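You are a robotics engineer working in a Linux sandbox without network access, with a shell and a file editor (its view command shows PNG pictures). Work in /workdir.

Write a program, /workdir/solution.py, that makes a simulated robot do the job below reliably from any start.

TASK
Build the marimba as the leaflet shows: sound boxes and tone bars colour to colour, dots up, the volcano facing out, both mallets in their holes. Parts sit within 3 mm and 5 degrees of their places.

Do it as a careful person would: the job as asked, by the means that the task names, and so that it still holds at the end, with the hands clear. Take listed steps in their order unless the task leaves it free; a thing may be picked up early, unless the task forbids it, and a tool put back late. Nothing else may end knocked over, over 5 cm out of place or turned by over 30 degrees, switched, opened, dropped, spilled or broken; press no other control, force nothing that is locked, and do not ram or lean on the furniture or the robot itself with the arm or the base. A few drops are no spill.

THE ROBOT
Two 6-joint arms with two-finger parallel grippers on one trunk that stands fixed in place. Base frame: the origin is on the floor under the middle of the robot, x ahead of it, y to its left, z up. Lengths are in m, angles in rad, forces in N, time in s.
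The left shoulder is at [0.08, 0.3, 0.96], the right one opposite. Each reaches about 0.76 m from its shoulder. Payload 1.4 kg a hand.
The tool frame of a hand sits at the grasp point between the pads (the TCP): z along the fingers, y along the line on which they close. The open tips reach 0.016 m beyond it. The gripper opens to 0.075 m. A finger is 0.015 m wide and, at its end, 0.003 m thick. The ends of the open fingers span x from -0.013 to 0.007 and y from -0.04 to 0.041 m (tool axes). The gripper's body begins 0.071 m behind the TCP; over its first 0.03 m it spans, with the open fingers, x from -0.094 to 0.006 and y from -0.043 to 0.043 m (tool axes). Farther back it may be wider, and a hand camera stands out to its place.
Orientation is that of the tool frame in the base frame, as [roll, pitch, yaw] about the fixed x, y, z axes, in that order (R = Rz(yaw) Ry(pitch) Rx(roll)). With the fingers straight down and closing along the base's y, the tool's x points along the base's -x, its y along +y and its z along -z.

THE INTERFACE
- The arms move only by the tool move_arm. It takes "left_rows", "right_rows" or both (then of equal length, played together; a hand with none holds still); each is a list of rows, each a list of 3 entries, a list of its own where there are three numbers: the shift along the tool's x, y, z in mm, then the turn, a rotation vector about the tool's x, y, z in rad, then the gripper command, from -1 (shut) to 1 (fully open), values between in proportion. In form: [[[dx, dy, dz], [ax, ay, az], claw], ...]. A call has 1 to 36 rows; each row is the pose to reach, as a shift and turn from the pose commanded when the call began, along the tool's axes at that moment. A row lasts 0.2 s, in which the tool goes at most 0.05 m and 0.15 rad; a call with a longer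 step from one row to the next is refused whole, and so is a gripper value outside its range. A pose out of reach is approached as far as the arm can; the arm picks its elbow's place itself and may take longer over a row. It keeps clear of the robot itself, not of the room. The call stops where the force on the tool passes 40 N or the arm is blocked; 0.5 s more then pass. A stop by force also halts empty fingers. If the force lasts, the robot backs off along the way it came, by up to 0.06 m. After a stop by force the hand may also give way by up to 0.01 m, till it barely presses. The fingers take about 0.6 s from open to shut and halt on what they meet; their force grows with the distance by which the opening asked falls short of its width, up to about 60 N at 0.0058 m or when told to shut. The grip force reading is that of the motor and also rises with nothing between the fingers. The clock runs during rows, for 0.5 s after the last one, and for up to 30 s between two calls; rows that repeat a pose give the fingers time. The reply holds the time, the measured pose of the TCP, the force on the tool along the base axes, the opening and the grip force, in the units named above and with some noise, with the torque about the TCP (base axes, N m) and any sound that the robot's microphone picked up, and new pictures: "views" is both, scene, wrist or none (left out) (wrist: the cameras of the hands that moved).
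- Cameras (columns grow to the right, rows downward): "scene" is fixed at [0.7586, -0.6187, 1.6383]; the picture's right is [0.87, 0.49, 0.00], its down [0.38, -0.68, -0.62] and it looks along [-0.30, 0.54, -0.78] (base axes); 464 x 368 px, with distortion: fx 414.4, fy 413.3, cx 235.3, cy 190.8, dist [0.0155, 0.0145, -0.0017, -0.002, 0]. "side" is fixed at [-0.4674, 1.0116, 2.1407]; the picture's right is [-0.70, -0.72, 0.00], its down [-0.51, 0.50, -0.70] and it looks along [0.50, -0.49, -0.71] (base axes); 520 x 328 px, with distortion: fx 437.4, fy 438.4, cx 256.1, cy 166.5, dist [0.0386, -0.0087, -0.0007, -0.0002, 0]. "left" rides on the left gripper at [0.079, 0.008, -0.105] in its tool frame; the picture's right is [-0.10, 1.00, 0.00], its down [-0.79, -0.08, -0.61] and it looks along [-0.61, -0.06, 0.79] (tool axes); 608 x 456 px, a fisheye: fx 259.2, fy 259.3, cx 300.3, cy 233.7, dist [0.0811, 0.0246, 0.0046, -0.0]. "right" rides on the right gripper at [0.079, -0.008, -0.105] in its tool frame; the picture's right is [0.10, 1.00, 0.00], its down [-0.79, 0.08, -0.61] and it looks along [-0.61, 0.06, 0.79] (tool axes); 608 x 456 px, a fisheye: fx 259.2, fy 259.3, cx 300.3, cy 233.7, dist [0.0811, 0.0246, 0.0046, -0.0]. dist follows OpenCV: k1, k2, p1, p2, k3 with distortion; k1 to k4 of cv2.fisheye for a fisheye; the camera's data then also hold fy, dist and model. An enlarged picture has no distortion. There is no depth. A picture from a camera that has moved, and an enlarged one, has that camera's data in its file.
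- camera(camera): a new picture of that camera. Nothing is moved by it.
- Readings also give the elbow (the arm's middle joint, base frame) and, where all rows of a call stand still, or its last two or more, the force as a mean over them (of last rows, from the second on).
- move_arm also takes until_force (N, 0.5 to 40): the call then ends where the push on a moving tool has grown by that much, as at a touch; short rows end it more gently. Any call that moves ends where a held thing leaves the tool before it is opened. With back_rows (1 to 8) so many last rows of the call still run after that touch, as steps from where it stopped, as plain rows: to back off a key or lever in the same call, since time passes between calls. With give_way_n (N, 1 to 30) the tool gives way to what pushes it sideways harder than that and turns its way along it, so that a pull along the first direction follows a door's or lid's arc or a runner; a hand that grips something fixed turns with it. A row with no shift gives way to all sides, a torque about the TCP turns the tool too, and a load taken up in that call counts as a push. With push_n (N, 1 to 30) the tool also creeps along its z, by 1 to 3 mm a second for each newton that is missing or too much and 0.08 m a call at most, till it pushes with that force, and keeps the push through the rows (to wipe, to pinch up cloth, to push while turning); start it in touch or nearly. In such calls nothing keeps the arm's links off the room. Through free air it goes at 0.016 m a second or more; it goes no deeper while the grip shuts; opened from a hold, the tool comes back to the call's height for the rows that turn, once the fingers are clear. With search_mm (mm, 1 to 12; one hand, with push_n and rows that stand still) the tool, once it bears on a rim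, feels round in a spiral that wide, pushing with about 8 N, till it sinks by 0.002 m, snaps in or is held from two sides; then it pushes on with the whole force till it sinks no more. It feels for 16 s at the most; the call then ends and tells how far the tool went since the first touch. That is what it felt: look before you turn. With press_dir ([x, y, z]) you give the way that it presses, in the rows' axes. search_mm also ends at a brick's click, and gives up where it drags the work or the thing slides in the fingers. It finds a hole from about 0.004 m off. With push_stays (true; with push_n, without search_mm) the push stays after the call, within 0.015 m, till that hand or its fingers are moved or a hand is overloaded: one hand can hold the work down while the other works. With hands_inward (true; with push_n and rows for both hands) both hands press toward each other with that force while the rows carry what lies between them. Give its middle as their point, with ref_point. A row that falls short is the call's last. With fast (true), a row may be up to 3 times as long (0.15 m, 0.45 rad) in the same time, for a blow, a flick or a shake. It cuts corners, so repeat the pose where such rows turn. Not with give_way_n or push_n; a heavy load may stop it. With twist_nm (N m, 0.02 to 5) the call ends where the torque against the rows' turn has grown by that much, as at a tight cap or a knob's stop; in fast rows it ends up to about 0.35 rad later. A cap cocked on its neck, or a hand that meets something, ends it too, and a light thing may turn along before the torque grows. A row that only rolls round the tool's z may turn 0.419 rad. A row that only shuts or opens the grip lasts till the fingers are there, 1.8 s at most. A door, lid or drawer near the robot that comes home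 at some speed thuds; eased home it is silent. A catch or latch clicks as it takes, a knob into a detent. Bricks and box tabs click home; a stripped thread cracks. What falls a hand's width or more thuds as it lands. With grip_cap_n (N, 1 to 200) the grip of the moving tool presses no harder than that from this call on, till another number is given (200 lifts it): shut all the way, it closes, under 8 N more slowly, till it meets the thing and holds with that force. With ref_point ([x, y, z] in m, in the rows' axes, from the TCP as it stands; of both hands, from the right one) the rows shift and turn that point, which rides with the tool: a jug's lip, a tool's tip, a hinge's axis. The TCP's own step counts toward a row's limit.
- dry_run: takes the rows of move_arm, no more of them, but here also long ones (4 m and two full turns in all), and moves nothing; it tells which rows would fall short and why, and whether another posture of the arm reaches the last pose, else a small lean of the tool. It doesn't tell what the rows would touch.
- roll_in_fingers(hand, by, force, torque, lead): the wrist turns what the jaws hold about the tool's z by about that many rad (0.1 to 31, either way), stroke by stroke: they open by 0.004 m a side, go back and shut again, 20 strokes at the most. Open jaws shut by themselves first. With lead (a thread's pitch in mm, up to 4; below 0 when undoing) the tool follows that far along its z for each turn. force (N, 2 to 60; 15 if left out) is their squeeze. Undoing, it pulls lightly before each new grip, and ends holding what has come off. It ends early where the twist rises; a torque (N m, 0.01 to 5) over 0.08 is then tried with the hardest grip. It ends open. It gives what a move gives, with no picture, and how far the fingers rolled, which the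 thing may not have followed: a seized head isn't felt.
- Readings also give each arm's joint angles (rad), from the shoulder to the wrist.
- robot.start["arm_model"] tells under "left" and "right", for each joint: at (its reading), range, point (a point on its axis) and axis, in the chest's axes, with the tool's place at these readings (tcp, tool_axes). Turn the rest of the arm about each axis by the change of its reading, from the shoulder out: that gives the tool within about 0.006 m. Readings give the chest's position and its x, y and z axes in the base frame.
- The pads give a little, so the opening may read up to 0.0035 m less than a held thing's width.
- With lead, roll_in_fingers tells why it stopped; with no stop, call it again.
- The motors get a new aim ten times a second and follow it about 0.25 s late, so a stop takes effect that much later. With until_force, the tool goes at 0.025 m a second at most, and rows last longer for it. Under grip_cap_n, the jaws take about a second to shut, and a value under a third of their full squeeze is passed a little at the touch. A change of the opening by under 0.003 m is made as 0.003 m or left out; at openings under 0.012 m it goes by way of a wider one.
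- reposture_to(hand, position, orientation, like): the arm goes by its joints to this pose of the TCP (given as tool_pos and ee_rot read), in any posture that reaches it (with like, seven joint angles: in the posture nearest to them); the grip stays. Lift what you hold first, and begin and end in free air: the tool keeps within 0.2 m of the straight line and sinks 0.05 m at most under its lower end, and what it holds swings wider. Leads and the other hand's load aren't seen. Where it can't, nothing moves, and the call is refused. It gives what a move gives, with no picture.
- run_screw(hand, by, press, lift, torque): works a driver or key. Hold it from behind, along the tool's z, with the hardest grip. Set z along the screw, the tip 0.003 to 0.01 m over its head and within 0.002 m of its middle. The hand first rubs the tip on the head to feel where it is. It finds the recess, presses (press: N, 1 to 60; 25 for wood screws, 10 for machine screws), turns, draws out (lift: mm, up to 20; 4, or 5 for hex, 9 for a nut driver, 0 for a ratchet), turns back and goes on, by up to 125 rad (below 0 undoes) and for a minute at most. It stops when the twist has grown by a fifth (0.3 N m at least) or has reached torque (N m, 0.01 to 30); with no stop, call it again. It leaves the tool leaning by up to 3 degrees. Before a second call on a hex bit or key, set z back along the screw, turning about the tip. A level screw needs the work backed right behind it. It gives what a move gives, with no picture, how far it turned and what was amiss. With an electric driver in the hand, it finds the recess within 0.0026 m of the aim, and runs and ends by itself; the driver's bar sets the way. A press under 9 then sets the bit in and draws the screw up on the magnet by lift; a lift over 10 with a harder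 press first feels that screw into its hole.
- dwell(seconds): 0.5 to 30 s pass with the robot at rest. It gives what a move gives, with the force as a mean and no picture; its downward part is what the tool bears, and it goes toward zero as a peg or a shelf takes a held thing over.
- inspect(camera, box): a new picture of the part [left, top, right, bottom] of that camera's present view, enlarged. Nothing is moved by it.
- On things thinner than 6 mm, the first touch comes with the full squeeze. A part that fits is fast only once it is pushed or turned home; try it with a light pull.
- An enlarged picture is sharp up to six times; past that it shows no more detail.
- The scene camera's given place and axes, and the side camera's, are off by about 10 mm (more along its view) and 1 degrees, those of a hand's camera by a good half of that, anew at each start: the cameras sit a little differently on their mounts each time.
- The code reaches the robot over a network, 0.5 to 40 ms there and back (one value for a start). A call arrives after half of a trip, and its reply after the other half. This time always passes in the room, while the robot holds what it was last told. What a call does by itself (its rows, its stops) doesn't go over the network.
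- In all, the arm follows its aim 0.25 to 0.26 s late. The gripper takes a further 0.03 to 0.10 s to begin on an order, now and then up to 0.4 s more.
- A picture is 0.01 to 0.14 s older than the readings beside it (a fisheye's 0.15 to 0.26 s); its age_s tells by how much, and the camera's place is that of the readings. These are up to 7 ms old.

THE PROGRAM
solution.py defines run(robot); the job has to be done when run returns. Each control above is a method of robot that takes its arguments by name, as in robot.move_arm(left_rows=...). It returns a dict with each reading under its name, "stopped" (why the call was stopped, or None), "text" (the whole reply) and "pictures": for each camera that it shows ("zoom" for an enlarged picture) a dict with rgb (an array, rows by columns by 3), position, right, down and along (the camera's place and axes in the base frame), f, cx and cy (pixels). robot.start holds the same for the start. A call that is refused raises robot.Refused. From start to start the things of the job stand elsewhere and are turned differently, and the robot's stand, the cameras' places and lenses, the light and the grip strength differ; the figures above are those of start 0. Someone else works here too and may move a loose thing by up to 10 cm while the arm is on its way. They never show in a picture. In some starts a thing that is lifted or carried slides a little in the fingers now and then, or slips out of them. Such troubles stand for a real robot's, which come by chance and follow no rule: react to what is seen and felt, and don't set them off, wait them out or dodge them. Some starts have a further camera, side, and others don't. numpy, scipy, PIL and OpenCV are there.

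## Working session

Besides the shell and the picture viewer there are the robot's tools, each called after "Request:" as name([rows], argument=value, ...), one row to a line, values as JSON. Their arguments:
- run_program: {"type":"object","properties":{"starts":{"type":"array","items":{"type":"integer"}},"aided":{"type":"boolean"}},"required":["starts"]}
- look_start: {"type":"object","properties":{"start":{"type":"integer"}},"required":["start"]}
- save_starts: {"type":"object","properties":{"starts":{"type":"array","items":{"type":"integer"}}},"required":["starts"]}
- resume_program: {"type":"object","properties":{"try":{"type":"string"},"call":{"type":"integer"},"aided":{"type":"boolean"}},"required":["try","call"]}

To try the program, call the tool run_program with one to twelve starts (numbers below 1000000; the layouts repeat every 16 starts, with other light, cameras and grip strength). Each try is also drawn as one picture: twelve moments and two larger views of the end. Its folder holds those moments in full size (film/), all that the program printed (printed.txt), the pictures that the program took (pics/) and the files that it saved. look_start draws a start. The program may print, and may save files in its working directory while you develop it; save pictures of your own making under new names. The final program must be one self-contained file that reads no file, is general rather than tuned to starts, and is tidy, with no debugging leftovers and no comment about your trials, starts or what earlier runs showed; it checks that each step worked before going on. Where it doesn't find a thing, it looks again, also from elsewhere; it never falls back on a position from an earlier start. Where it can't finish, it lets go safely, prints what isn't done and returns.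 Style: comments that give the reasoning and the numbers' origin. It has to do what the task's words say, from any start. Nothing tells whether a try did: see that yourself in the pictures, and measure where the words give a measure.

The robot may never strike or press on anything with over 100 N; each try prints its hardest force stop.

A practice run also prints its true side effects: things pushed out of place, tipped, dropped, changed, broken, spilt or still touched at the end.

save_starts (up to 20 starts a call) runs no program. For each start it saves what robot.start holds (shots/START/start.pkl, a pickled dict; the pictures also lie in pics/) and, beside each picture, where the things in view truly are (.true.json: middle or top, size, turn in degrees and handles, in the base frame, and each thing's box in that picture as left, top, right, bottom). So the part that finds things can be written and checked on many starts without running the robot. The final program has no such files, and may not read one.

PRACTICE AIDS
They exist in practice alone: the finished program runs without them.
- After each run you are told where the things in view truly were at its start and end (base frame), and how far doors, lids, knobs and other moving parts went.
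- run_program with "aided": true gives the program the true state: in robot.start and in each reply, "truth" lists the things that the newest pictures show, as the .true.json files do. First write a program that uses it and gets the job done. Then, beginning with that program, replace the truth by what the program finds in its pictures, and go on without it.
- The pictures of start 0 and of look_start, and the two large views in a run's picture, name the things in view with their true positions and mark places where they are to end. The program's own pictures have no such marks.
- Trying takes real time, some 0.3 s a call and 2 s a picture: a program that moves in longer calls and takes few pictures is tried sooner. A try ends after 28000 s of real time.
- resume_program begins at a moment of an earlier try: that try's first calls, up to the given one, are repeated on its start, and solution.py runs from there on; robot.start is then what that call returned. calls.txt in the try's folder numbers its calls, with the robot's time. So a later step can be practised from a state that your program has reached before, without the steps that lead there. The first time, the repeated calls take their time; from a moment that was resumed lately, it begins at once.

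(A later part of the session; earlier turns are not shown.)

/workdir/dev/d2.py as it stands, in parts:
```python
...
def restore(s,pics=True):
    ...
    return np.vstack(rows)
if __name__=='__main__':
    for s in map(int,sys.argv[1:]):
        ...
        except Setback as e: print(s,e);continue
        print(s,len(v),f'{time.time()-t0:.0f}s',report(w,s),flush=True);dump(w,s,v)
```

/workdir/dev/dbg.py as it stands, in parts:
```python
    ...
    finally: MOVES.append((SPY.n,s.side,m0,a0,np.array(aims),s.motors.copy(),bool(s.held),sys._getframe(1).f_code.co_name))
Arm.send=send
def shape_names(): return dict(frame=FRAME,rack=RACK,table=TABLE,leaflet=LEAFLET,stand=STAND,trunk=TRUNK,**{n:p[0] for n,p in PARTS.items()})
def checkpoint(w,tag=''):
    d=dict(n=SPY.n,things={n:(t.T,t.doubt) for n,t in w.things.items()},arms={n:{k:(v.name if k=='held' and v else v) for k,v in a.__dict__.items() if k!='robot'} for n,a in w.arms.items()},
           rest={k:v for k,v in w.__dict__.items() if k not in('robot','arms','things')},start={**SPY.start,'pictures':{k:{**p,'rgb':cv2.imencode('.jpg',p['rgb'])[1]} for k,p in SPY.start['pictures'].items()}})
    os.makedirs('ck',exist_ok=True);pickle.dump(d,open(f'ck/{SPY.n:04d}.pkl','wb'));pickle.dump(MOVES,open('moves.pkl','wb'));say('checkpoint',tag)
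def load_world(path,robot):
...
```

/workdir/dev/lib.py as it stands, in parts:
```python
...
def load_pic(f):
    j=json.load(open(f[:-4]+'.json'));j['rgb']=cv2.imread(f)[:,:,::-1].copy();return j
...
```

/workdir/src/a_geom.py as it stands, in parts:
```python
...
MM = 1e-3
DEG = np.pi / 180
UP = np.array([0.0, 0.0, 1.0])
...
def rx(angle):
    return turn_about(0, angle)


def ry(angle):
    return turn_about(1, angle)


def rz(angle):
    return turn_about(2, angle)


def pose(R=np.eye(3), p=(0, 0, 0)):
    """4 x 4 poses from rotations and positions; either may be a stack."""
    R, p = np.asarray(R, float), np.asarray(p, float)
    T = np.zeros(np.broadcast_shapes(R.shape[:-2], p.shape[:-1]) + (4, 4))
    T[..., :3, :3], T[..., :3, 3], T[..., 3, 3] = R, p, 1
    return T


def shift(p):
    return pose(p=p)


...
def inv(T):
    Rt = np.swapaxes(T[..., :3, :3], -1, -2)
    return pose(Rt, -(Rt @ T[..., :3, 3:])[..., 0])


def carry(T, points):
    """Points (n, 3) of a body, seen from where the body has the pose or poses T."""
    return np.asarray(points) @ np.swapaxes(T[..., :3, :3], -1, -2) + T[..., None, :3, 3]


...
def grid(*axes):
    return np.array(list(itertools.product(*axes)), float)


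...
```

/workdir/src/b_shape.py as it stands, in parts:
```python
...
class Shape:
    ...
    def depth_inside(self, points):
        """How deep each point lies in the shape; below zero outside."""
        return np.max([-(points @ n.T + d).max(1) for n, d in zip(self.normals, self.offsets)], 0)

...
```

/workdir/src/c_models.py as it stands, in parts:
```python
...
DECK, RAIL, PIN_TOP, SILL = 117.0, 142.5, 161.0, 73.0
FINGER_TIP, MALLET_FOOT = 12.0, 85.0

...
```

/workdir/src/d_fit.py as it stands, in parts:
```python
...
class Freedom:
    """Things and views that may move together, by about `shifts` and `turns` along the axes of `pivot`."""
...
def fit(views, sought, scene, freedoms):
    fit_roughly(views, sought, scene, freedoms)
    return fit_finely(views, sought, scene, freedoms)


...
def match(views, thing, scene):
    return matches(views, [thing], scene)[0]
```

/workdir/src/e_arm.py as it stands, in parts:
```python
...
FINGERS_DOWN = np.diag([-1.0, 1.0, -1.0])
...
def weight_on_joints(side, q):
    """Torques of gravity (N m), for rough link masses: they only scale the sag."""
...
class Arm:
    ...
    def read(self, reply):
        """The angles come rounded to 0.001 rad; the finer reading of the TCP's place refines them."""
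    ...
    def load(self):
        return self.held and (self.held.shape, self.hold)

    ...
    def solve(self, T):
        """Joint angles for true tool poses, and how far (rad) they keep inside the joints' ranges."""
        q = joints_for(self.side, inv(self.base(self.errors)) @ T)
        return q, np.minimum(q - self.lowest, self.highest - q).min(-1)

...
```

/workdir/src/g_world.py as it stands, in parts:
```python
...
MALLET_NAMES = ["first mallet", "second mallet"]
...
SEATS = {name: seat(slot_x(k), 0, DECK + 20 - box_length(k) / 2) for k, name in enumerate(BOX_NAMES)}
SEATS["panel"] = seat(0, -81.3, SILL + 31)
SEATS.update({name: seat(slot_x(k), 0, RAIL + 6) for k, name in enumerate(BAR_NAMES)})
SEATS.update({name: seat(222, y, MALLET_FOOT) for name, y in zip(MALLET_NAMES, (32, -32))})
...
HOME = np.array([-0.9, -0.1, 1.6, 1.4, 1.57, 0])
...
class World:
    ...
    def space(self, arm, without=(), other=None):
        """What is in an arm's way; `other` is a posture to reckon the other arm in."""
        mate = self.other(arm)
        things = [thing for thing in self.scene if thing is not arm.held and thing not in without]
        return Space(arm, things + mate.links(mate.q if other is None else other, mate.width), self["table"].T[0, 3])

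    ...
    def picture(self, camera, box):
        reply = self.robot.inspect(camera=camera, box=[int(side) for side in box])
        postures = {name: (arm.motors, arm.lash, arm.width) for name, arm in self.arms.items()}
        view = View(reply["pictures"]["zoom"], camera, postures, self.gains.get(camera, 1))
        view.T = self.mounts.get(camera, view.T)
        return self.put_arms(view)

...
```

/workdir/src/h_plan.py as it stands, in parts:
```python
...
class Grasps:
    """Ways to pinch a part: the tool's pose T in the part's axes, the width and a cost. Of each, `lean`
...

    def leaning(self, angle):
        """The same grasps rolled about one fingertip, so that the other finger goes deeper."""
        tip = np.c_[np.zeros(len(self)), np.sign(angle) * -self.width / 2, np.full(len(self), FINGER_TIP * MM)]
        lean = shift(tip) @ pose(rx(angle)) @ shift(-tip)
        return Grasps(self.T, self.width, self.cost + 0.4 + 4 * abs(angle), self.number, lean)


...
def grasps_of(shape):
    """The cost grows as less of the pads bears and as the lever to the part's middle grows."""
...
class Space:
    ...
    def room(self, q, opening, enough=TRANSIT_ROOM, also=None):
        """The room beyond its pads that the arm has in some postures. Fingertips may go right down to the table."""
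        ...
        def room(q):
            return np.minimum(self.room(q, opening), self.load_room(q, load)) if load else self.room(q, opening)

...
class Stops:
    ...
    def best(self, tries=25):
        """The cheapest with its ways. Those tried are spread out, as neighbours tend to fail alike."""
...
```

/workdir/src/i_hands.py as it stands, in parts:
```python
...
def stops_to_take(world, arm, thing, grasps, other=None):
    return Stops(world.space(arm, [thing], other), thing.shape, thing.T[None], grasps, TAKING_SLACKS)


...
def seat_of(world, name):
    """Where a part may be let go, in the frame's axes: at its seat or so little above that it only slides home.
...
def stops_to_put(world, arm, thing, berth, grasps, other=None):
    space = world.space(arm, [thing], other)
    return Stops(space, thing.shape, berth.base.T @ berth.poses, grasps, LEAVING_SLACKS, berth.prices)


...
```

View /workdir/v/a.png

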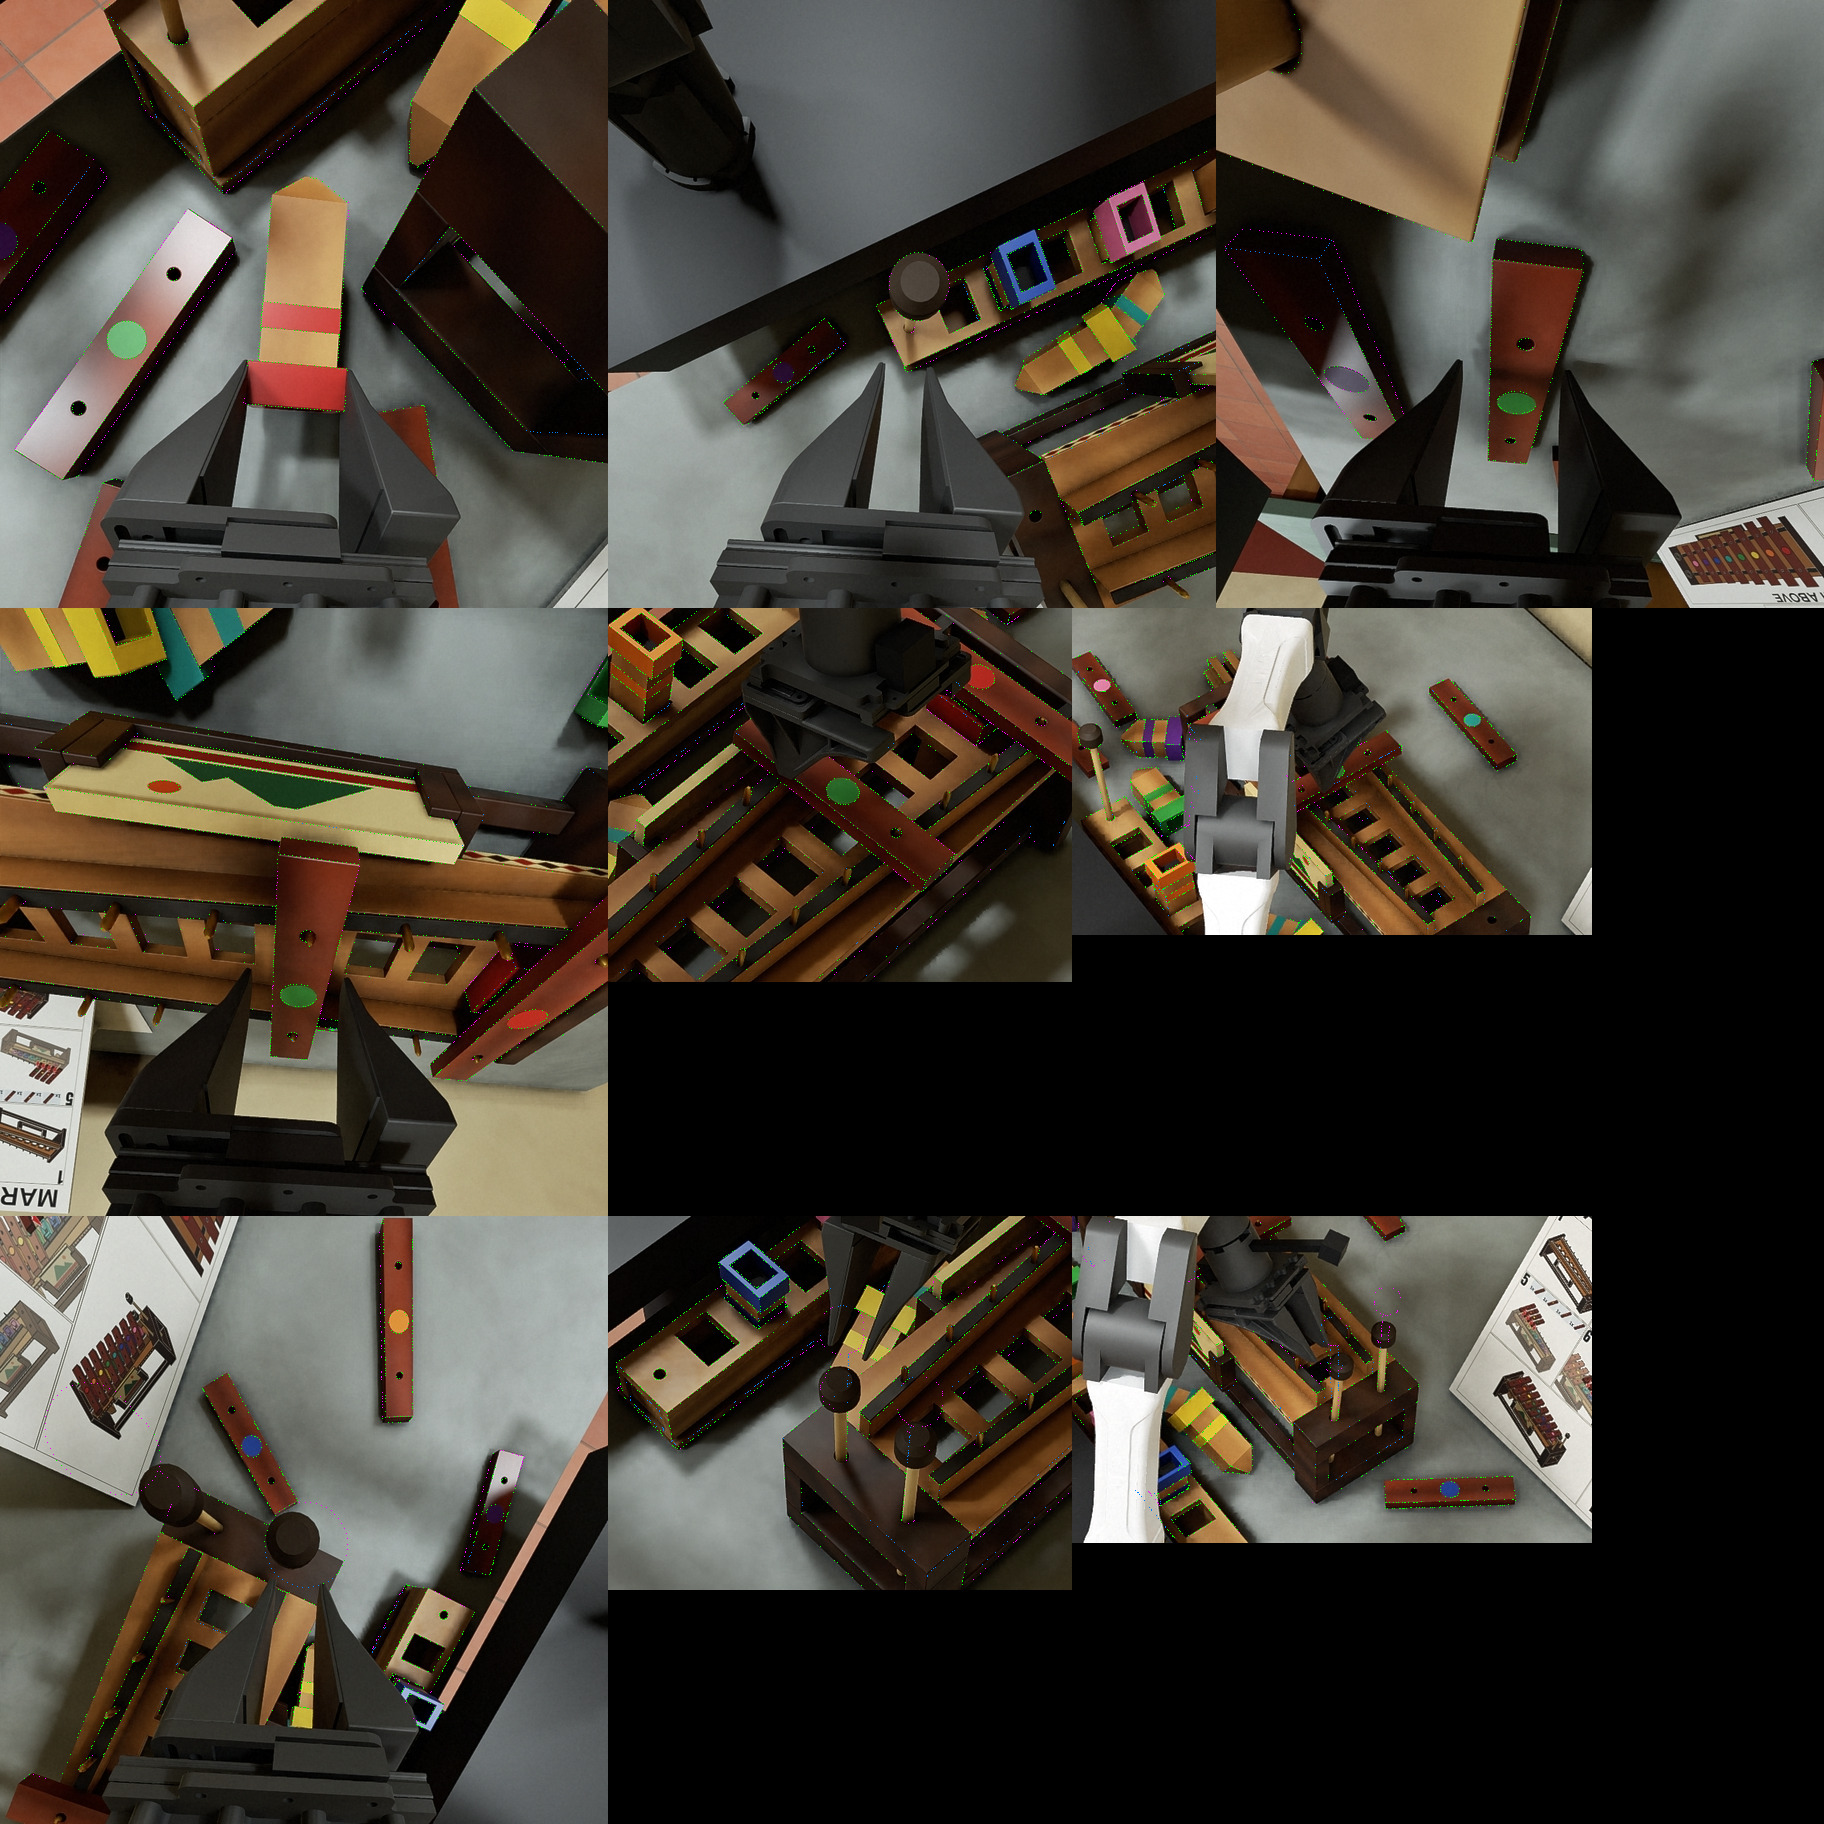

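```bash
cd /workdir/dev; export OMP_NUM_THREADS=1; ls ../runs/011_start7/pics | tail -8; cat > rl.py <<'EOF'
from d2 import *
exec(open('/workdir/dev/dbg.py').read().replace('Arm.send=send',''),lib.__dict__)
class Fake:
    Refused=Exception
    def __init__(s,run): s.run=run;s.queue=[]
    def inspect(s,camera,box): return {'pictures':{'zoom':load_pic(s.queue.pop(0))}}
def world_at(run,n=None):
    f=sorted(glob.glob(f'/workdir/runs/{run}/ck/*.pkl'));f=f[-1] if n is None else [x for x in f if int(x[-8:-4])<=n][-1]
    return lib.load_world(f,Fake(run))
EOF
cat > g1.py <<'EOF'
from rl import *
w=world_at('011_start7');fs=sorted(glob.glob('/workdir/runs/011_start7/pics/*.png'))[-3:];print(fs)
w.robot.queue=fs;views=[w.picture(c,[0,0,1,1]) for c in('right','scene','side')]
for n in MALLET_NAMES:
    t=w[n];T0=w['frame'].T@SEATS[n];best=[]
    for z in range(-90,0,3):
        t.T=shift(z*MM*UP)@T0;best.append((match(views,t,w.scene)[0],z))
    t.T=shift(max(best)[1]*MM*UP)@T0;fit(views,[t],w.scene,[Freedom([t],shift(t.centre),.003,.03)])
    print(n,max(best),(inv(w['frame'].T)@t.T)[:3,3]*1000,t.T[:3,2]*100,match(views,t,w.scene))
for n in('panel','red bar','green bar','red box'): print(n,(inv(w['frame'].T)@w[n].T)[:3,3]*1000)
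M=pickle.load(open('/workdir/runs/011_start7/moves.pkl','rb'))
np.set_printoptions(precision=0)
for n,side,m0,a0,aims,m1,held,who in M:
    if 50<n<180: print(n,who[:4],len(aims),'move',(m1-m0)*1000,'lag',(aims[-1]-m1)*1000,'tau',weight_on_joints(side,m1)[1:4]*10)
EOF
python g1.py
```

```text
279_zoom.json
279_zoom.png
282_zoom.json
282_zoom.png
283_zoom.json
283_zoom.png
284_zoom.json
284_zoom.png
['/workdir/runs/011_start7/pics/282_zoom.png', '/workdir/runs/011_start7/pics/283_zoom.png', '/workdir/runs/011_start7/pics/284_zoom.png']
first mallet (np.float64(0.7071100488339622), -54) [223.1  32.7  29.8] [ -0.5   0.8 100. ] (np.float64(0.8345499008830845), np.float64(106.0))
second mallet (np.float64(0.320583179805467), -63) [221.1 -33.7  28.5] [ 2.8 -3.6 99.9] (np.float64(0.86896443219713), np.float64(78.0))
panel [  0.7 -81.2 106.7]
red bar [-161.9   -0.7  150.4]
green bar [-21.9  -0.9 150.4]
red box [-160.9   -0.9   77.4]
52 foll 10 move [-359.   83. -471.  -49.  628. -662.] lag [ -8.  13. -23. -18.  12. -18.] tau [43. 51.  3.]
53 foll 20 move [ 632. 1193. -383.   35. -325.  451.] lag [  7.  29. -22.  24. -12.  16.] tau [110.  36.  -8.]
55 foll 4 move [ 14.  -0. 103. -94. -10.  22.] lag [  9. -40.  13. -24. -13.  12.] tau [107.  34.  -8.]
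57 sett 2 move [  5.  -1.   5. -17.   0.  -1.] lag [  9.   1.  -5. -18.  -0.   1.] tau [107.  34.  -8.]
58 foll 2 move [  4.  -7.  44. -31.  -5.   5.] lag [  9. -31.   0. -17. -14.  16.] tau [106.  33.  -8.]
59 sett 2 move [  0.   0. -36.  19.  -0.  -2.] lag [ 9. -0. -4. 14.  0.  2.] tau [107.  34.  -8.]
60 sett 2 move [ -2.   1.  23. -11.  -6.  -0.] lag [  2.  -1.  13. -26. -14.   0.] tau [106.  33.  -8.]
61 grip 2 move [-0. -1.  0. -0.  0. -0.] lag [ 0.  1. -0.  0. -0.  0.] tau [106.  33.  -8.]
62 foll 3 move [ -0. -44.  16.  37.   0.  -0.] lag [  0. -33.   7.  30.  -0.   0.] tau [105.  34.  -8.]
65 foll 33 move [ 1056.  -207.  -589.  -520.  -199. -1024.] lag [  8.  19.  13. -26.  15.  17.] tau [120.  58.   9.]
67 foll 2 move [ -2. -25.  93. -67. -13.   3.] lag [  2. -39.   6. -26. -16.  15.] tau [119.  59.   9.]
70 sett 2 move [ -1. -18.   2. -19.  10.  -2.] lag [  1. -34.  -2. -18.  17.   2.] tau [118.  59.   9.]
71 sett 2 move [-1.  2.  4. -2.  5.  6.] lag [ 1. -2. -4.  2. 15. 17.] tau [118.  59.   9.]
72 sett 2 move [-0. -1.  1. -0. -9.  0.] lag [  0.   1.  -1.   0. -16.  -0.] tau [118.  59.   9.]
75 sett 2 move [ 1.  0.  0.  0.  0. -0.] lag [-1. -0. -0. -0. -0. 20.] tau [118.  59.   9.]
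76 sett 2 move [-0. -0. -0.  0. -0.  0.] lag [ 0.  0.  0. -0.  0. 19.] tau [118.  59.   9.]
77 sett 2 move [ 1.  0.  0.  0. -0.  0.] lag [-1. -0. -0. -0.  0. 19.] tau [118.  59.   9.]
78 foll 4 move [ 0. 14. 11. -2.  0. -0.] lag [ -0.  37. -11.   2.  -0.   0.] tau [119.  59.   9.]
79 foll 13 move [   2.   21.  323. -358.   -4.    1.] lag [ -2.  34.  13. -19. -15.  12.] tau [119.  58.   9.]
82 grip 2 move [ 1. -2.  1. -1.  0. -0.] lag [-1.  2. -1.  1. -0.  0.] tau [119.  58.   9.]
83 foll 10 move [-111. -225.  149.  146.  -65. -104.] lag [ -7. -38.  22.  17. -16. -16.] tau [105.  58.   8.]
86 foll 24 move [-1598.  -696.   227.   877.   641.   652.] lag [ -9. -24.  22.  11.  16.  17.] tau [43. 51.  3.]
87 foll 17 move [  827.   740.   -95.  -351.  -163. -1707.] lag [  4.  21. -16. -26. -15. -18.] tau [97. 47. -1.]
89 foll 6 move [  15.   45.   97. -149.    6.   21.] lag [  7.  22.  11. -20.  17.  11.] tau [97. 45. -1.]
90 sett 2 move [-1. -3. -0. -6.  0. -5.] lag [  1. -39.   0. -23.  -0. -17.] tau [97. 45. -0.]
91 sett 2 move [-2. -6. -0.  0.  0. -7.] lag [  2. -33.   0.  -0.  -0. -10.] tau [97. 45. -0.]
92 grip 2 move [-2.  2. -0. -1. -2. -0.] lag [ 2. -2.  0.  1.  2.  0.] tau [97. 45. -0.]
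93 foll 4 move [  1. -56. -54. 117.  -0.   0.] lag [ -1. -28. -24.  22.   0. -13.] tau [95. 47. -0.]
95 foll 24 move [ 878. -141. -155.  125.   42.  989.] lag [  7. -33.  21. -23.  14.  16.] tau [90. 52.  1.]
97 foll 3 move [  1.   0.  33. -40.  -2.   4.] lag [  7. -30.  23. -26.   2.  13.] tau [90. 52.  2.]
101 sett 2 move [-0. -0.  2. -7. -3. -0.] lag [  0.   0.  -2. -21. -20.   0.] tau [91. 52.  2.]
102 sett 2 move [-1.  0. -0.  1. -2.  0.] lag [  1.  -0.   0.  -1. -17.  -0.] tau [91. 52.  2.]
103 sett 2 move [-1.  0.  0. -0.  2.  3.] lag [ 1. -0. -0.  0. -2. 13.] tau [91. 52.  2.]
104 foll 4 move [-0. 24.  0.  0. -0. -2.] lag [ 0. 25. -0. -0.  0.  2.] tau [92. 52.  1.]
105 foll 5 move [   5.    7.  125. -145.    8.    4.] lag [  7.  22.  17. -23.  13.  11.] tau [91. 51.  1.]
109 grip 2 move [-1. -0. -0.  0. -1. -2.] lag [ 1.  0.  0. -0.  1.  2.] tau [91. 51.  1.]
110 foll 5 move [-18. -48. -74. 133.  -1. -17.] lag [ -6. -28. -30.  28.   1. -12.] tau [89. 52.  1.]
114 foll 24 move [-1071.   124.   387.  -275.  -194. -1107.] lag [ -7.  23.  16. -26. -21. -14.] tau [85. 39. -1.]
116 foll 4 move [ 18.  36.  28. -75.  -5.  19.] lag [  8.  22.  15. -24. -18.  15.] tau [86. 37. -1.]
118 sett 2 move [ -1.  -1.  -0.  -8. -12.  -1.] lag [  1.   1.   0. -25. -15.   1.] tau [86. 38. -1.]
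119 foll 3 move [ 11.  21.  16. -27.   9.   7.] lag [  9.  26.  12. -29.  19.  18.] tau [86. 36. -1.]
120 sett 2 move [-1. -2.  0. -2. -4. -2.] lag [  1.   2.  -0. -36.   4.   2.] tau [86. 36. -1.]
121 sett 2 move [-0.  0. -0. -0.  0.  0.] lag [  0.  -0.   0. -37.  -0.  -0.] tau [86. 36. -1.]
122 grip 2 move [-1.  1. -0. -6.  0.  2.] lag [ 1. -1.  0.  6. -0. -2.] tau [86. 36. -1.]
123 foll 6 move [   2. -110.  -52.  169.    0.    1.] lag [ -2. -31. -18.  23.  -0.  -1.] tau [83. 41. -1.]
125 foll 24 move [ 583. -257. -161.   -3.  445. 2161.] lag [  6. -37.  19. -26.  16.  16.] tau [76. 54.  4.]
127 foll 2 move [  2.  -0.  43. -50.   3.   9.] lag [  5. -31.  11. -22.  13.   9.] tau [76. 54.  4.]
131 sett 2 move [-2. -1.  1. -6. -1. -2.] lag [  2. -37.  -1. -27.   1.   2.] tau [76. 54.  4.]
132 sett 2 move [-2. -1.  0. -0. -0.  0.] lag [  2. -36.  -0. -27.   0.  -0.] tau [76. 54.  4.]
133 sett 2 move [-0. -0. -0. -0.  0.  0.] lag [  0. -37.   0. -28.  -0.  -0.] tau [76. 54.  4.]
134 foll 4 move [-1. 26. -0. -0.  0. -0.] lag [ 1. 22.  0.  0. -0.  0.] tau [78. 53.  4.]
135 foll 3 move [ -0.  -9.  62. -78.  -4.  -9.] lag [  0. -25.  20. -29. -18. -12.] tau [77. 53.  4.]
139 grip 2 move [-1.  2.  0. -1. -0.  0.] lag [ 1. -2. -0.  1.  0. -0.] tau [77. 53.  4.]
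140 foll 5 move [ 15. -69. -38. 118.   7.  14.] lag [  6. -25. -26.  25.  16.  14.] tau [72. 54.  4.]
144 foll 18 move [-1245.  -332.  -166.   564.  -113.  -331.] lag [ -8. -13. -24.  24. -15. -12.] tau [42. 51.  3.]
145 foll 21 move [1081. -101.  809. -492.  344. 1496.] lag [  6.  16.   7. -10.  16.  19.] tau [31. 47.  1.]
147 foll 16 move [-192.  351.  230. -642.  -16. -199.] lag [-10.  21.  11. -31. -13. -16.] tau [43. 30.  1.]
149 sett 2 move [ -7.   0.   0. -16.   2.  -8.] lag [ -7.  -0.  -0. -26.  -2. -12.] tau [43. 30.  2.]
150 foll 3 move [-11.  52.   1. -57.   2.  -7.] lag [ -8.  16.  -1. -19.  -2. -16.] tau [45. 28.  2.]
151 grip 2 move [ 1. -2. -0.  2. -0.  1.] lag [-1.  2.  0. -2.  0. -1.] tau [45. 28.  2.]
152 foll 12 move [ 219. -398. -242.  727.   16.  231.] lag [  1. -20. -20.  18.  12.   7.] tau [32. 48.  1.]
154 foll 26 move [  639.   941. -1428.   274.  -127.  -733.] lag [  9.  27. -29.  20. -10. -15.] tau [110.  54.   3.]
156 foll 2 move [  2.  -2.  47. -50.   9.  -2.] lag [ 10. -42.  17. -29.  21. -12.] tau [110.  54.   3.]
160 sett 2 move [ -1.  -2.   2. -11. -11.  10.] lag [  1. -42.  -2. -28. -14.  14.] tau [110.  54.   3.]
161 sett 2 move [-2.  0.  0.  0.  5. -0.] lag [  2. -43.  -0. -29.  20.   0.] tau [110.  54.   3.]
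162 sett 2 move [-1. -0. -0. -0. -0. -1.] lag [  1. -43.   0. -29.  21.   1.] tau [110.  54.   3.]
166 sett 2 move [-1. -1.  0. -1.  2. -9.] lag [  1. -41.  -0. -26.  17. -14.] tau [110.  54.   3.]
167 sett 2 move [-0. -4.  0.  1. -2.  2.] lag [  0. -41.  -0.  -1.   2.  22.] tau [110.  54.   3.]
168 sett 2 move [-1. -3. -0.  0. -0.  1.] lag [  1. -37.   0.  -0.   0.  20.] tau [110.  54.   3.]
172 sett 2 move [ -0.  -6.  39. -34.   0.  -0.] lag [  0. -44.  16. -24.  -0.   0.] tau [109.  54.   3.]
173 sett 2 move [-0. -2. -1. -6.  0.  0.] lag [  0. -43.   1. -21.  -0.  -0.] tau [109.  54.   4.]
174 sett 2 move [ 1.  0. -0.  1.  0. -3.] lag [ -1. -40.   0.  -1.  -0. -16.] tau [109.  54.   4.]
175 foll 4 move [ 0. 30.  4. -3. -1.  2.] lag [-0. 24. -4.  3.  1. -2.] tau [111.  54.   3.]
176 foll 2 move [  6. -29.  64. -56.   5.   3.] lag [  9. -26.  11. -22.  24.  15.] tau [109.  54.   3.]
```

```bash
cd /workdir; python - <<'EOF'
p='/workdir/src/c_models.py';s=open(p).read()
s=s.replace("FINGER_TIP, MALLET_FOOT = 12.0, 85.0","FINGER_TIP, MALLET_FOOT = 12.0, 29.0");open(p,'w').write(s)
p='/workdir/src/g_world.py';s=open(p).read()
s=s.replace("SILL + 31)","SILL + 33.5)").replace("RAIL + 6)","RAIL + 7.7)");open(p,'w').write(s)
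p='/workdir/src/h_plan.py';s=open(p).read()
s=s.replace('''    def leaning(self, angle):
        """The same grasps rolled about one fingertip, so that the other finger goes deeper."""
        tip = np.c_[np.zeros(len(self)), np.sign(angle) * -self.width / 2, np.full(len(self), FINGER_TIP * MM)]
        lean = shift(tip) @ pose(rx(angle)) @ shift(-tip)
        return Grasps(self.T, self.width, self.cost + 0.4 + 4 * abs(angle), self.number, lean)
''','''    def leaning(self, angles):
        """The same grasps, each also rolled about one fingertip, so that the other finger goes deeper."""
        more, angles = self[np.tile(np.arange(len(self)), len(angles))], np.repeat(angles, len(self))
        tip = np.c_[np.zeros(len(more)), -np.sign(angles) * more.width / 2, np.full(len(more), FINGER_TIP * MM)]
        more.lean, more.cost = shift(tip) @ pose(rx(angles)) @ shift(-tip), more.cost + 0.4 * (angles != 0) + 4 * np.abs(angles)
        return more
''');open(p,'w').write(s)
EOF
cat > dev/p3.py <<'EOF'
from d2 import *
RS=np.array([rz(a)@ry(t)@rz(r-a)@FINGERS_DOWN for t in np.array([0,15,28,38,46,53,60])*DEG for a in np.arange(0,360,15)*DEG*(t>0) for r in np.arange(0,360,30)*DEG])
RS=np.unique(RS.round(6),axis=0);TIP=MM*grid((-4.6,6),(-3,3),(12,))
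def presses(thing):
    sh=thing.shape;n=sh.skin_normals@thing.T[:3,:3].T;P=sh.skin[n[:,2]>.8][:400];N=sh.skin_normals[n[:,2]>.8][:400]
    ok=np.all([sh.depth_inside(P-1.5*MM*N+thing.T[:3,:3].T@d)>0 for d in 4*MM*np.array([[1,0,0],[-1,0,0],[0,1,0],[0,-1,0]])],0)
    P=carry(thing.T,P[ok][:25]);c=TIP@np.swapaxes(RS,1,2);low=c[np.arange(len(c)),c[...,2].argmin(1)]
    return pose(RS,P[:,None]-low).reshape(-1,4,4)
if __name__=='__main__':
  for s in map(int,sys.argv[1:]):
    w,_=restore(s,False);t0=time.time();out=[]
    for a in w.arms.values(): a.motors=HOME.copy()
    for n in SEATS:
        t=w[n];G=grasps_of(t.shape)
        b=[stops_to_take(w,a,t,G).best() for a in w.arms.values()];c=min([x.cost for x in b if x]+[99]);o=''
        if c>2.5:
            o=f'{n}: {c:.1f}'
            if 'box' in n:
                b=[stops_to_take(w,a,t,G.leaning([-.3,-.15,.15,.3])).best() for a in w.arms.values()];c=min([x.cost for x in b if x]+[99]);o+=f' lean {c:.1f}'
            if c>3.5 and n!='panel':
                T=presses(t);r=[]
                for a in w.arms.values():
                    q,m=a.solve(T);q=q[m>.01];r.append(f'{w.space(a,[t]).room(q,0.).max()*1000:.0f}' if len(q) else 'x')
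                o+=' press '+'/'.join(r)
            out.append(o)
    for n in SEATS:
        t=w[n];b=[stops_to_put(w,a,t,seat_of(w,n),G).best() for a in w.arms.values() for G in[grasps_of(t.shape)[::1+5*('mallet' in n)]]];c=min([x.cost for x in b if x]+[99])
        if c>2: out.append(f'SEAT {n} {c:.1f}')
        t.T=w['frame'].T@SEATS[n]
    print(s,f'{time.time()-t0:.0f}s',' | '.join(out),flush=True)
EOF
cd dev; export OMP_NUM_THREADS=1; python p3.py 0 1 2 3 4 5 6 7 >/tmp/a & python p3.py 8 9 10 11 12 13 14 15 > /tmp/b; wait; cat /tmp/a /tmp/b
```

```text
0 19s red box: 99.0 lean 99.0 press 13/11 | orange box: 99.0 lean 99.0 press 14/14 | teal box: 99.0 lean 99.0 press -0/x | purple box: 99.0 lean 3.4 | panel: 99.0 | red bar: 99.0 press 16/x
1 23s green box: 99.0 lean 99.0 press 16/8 | blue box: 99.0 lean 99.0 press 2/16 | pink box: 99.0 lean 99.0 press 7/7 | teal bar: 99.0 press 16/9
2 17s orange box: 99.0 lean 99.0 press -0/-0 | SEAT red box 99.0
3 20s blue box: 99.0 lean 99.0 press 16/16 | purple box: 99.0 lean 99.0 press 16/16 | red bar: 99.0 press 15/x | pink bar: 99.0 press 16/x
4 15s green box: 99.0 lean 99.0 press -0/x | purple box: 99.0 lean 99.0 press 15/13 | panel: 99.0
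5 27s yellow box: 99.0 lean 99.0 press x/x | teal box: 99.0 lean 99.0 press 11/11 | purple box: 99.0 lean 99.0 press 9/14 | pink box: 99.0 lean 99.0 press 3/1 | purple bar: 99.0 press 9/16
6 18s teal box: 99.0 lean 99.0 press -0/16 | blue box: 99.0 lean 99.0 press 5/9 | panel: 99.0
7 19s teal box: 99.0 lean 99.0 press 16/10 | teal bar: 99.0 press 16/1
8 19s green box: 99.0 lean 99.0 press 15/14 | purple box: 99.0 lean 1.6 | yellow bar: 99.0 press 16/-1 | pink bar: 99.0 press 16/x
9 16s green box: 99.0 lean 2.1 | teal box: 99.0 lean 99.0 press 16/16 | blue box: 99.0 lean 99.0 press -0/3
10 20s red box: 99.0 lean 99.0 press 7/6 | yellow box: 99.0 lean 99.0 press 16/16 | green box: 99.0 lean 99.0 press 16/5 | purple box: 99.0 lean 2.7 | panel: 99.0 | blue bar: 99.0 press x/16
11 13s red box: 99.0 lean 2.4 | yellow box: 99.0 lean 1.7 | green box: 99.0 lean 99.0 press 16/-0 | panel: 99.0 | red bar: 99.0 press 16/x
12 11s orange box: 99.0 lean 99.0 press 8/-1 | purple box: 99.0 lean 2.2
13 15s blue box: 99.0 lean 99.0 press 15/15 | purple box: 99.0 lean 99.0 press -56/x | pink box: 99.0 lean 99.0 press -0/4 | panel: 99.0 | red bar: 99.0 press 16/x
14 32s orange box: 99.0 lean 99.0 press 16/14 | yellow box: 2.7 lean 2.3 | green box: 99.0 lean 99.0 press 9/11 | teal box: 2.6 lean 99.0 press 16/14 | purple box: 99.0 lean 99.0 press x/x | pink box: 99.0 lean 99.0 press 11/9 | pink bar: 99.0 press 16/x
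15 26s green box: 99.0 lean 99.0 press 13/13 | teal box: 99.0 lean 99.0 press 12/12 | blue box: 99.0 lean 99.0 press 1/16 | purple box: 99.0 lean 2.8 | panel: 99.0 | pink bar: 99.0 press 13/-0
```

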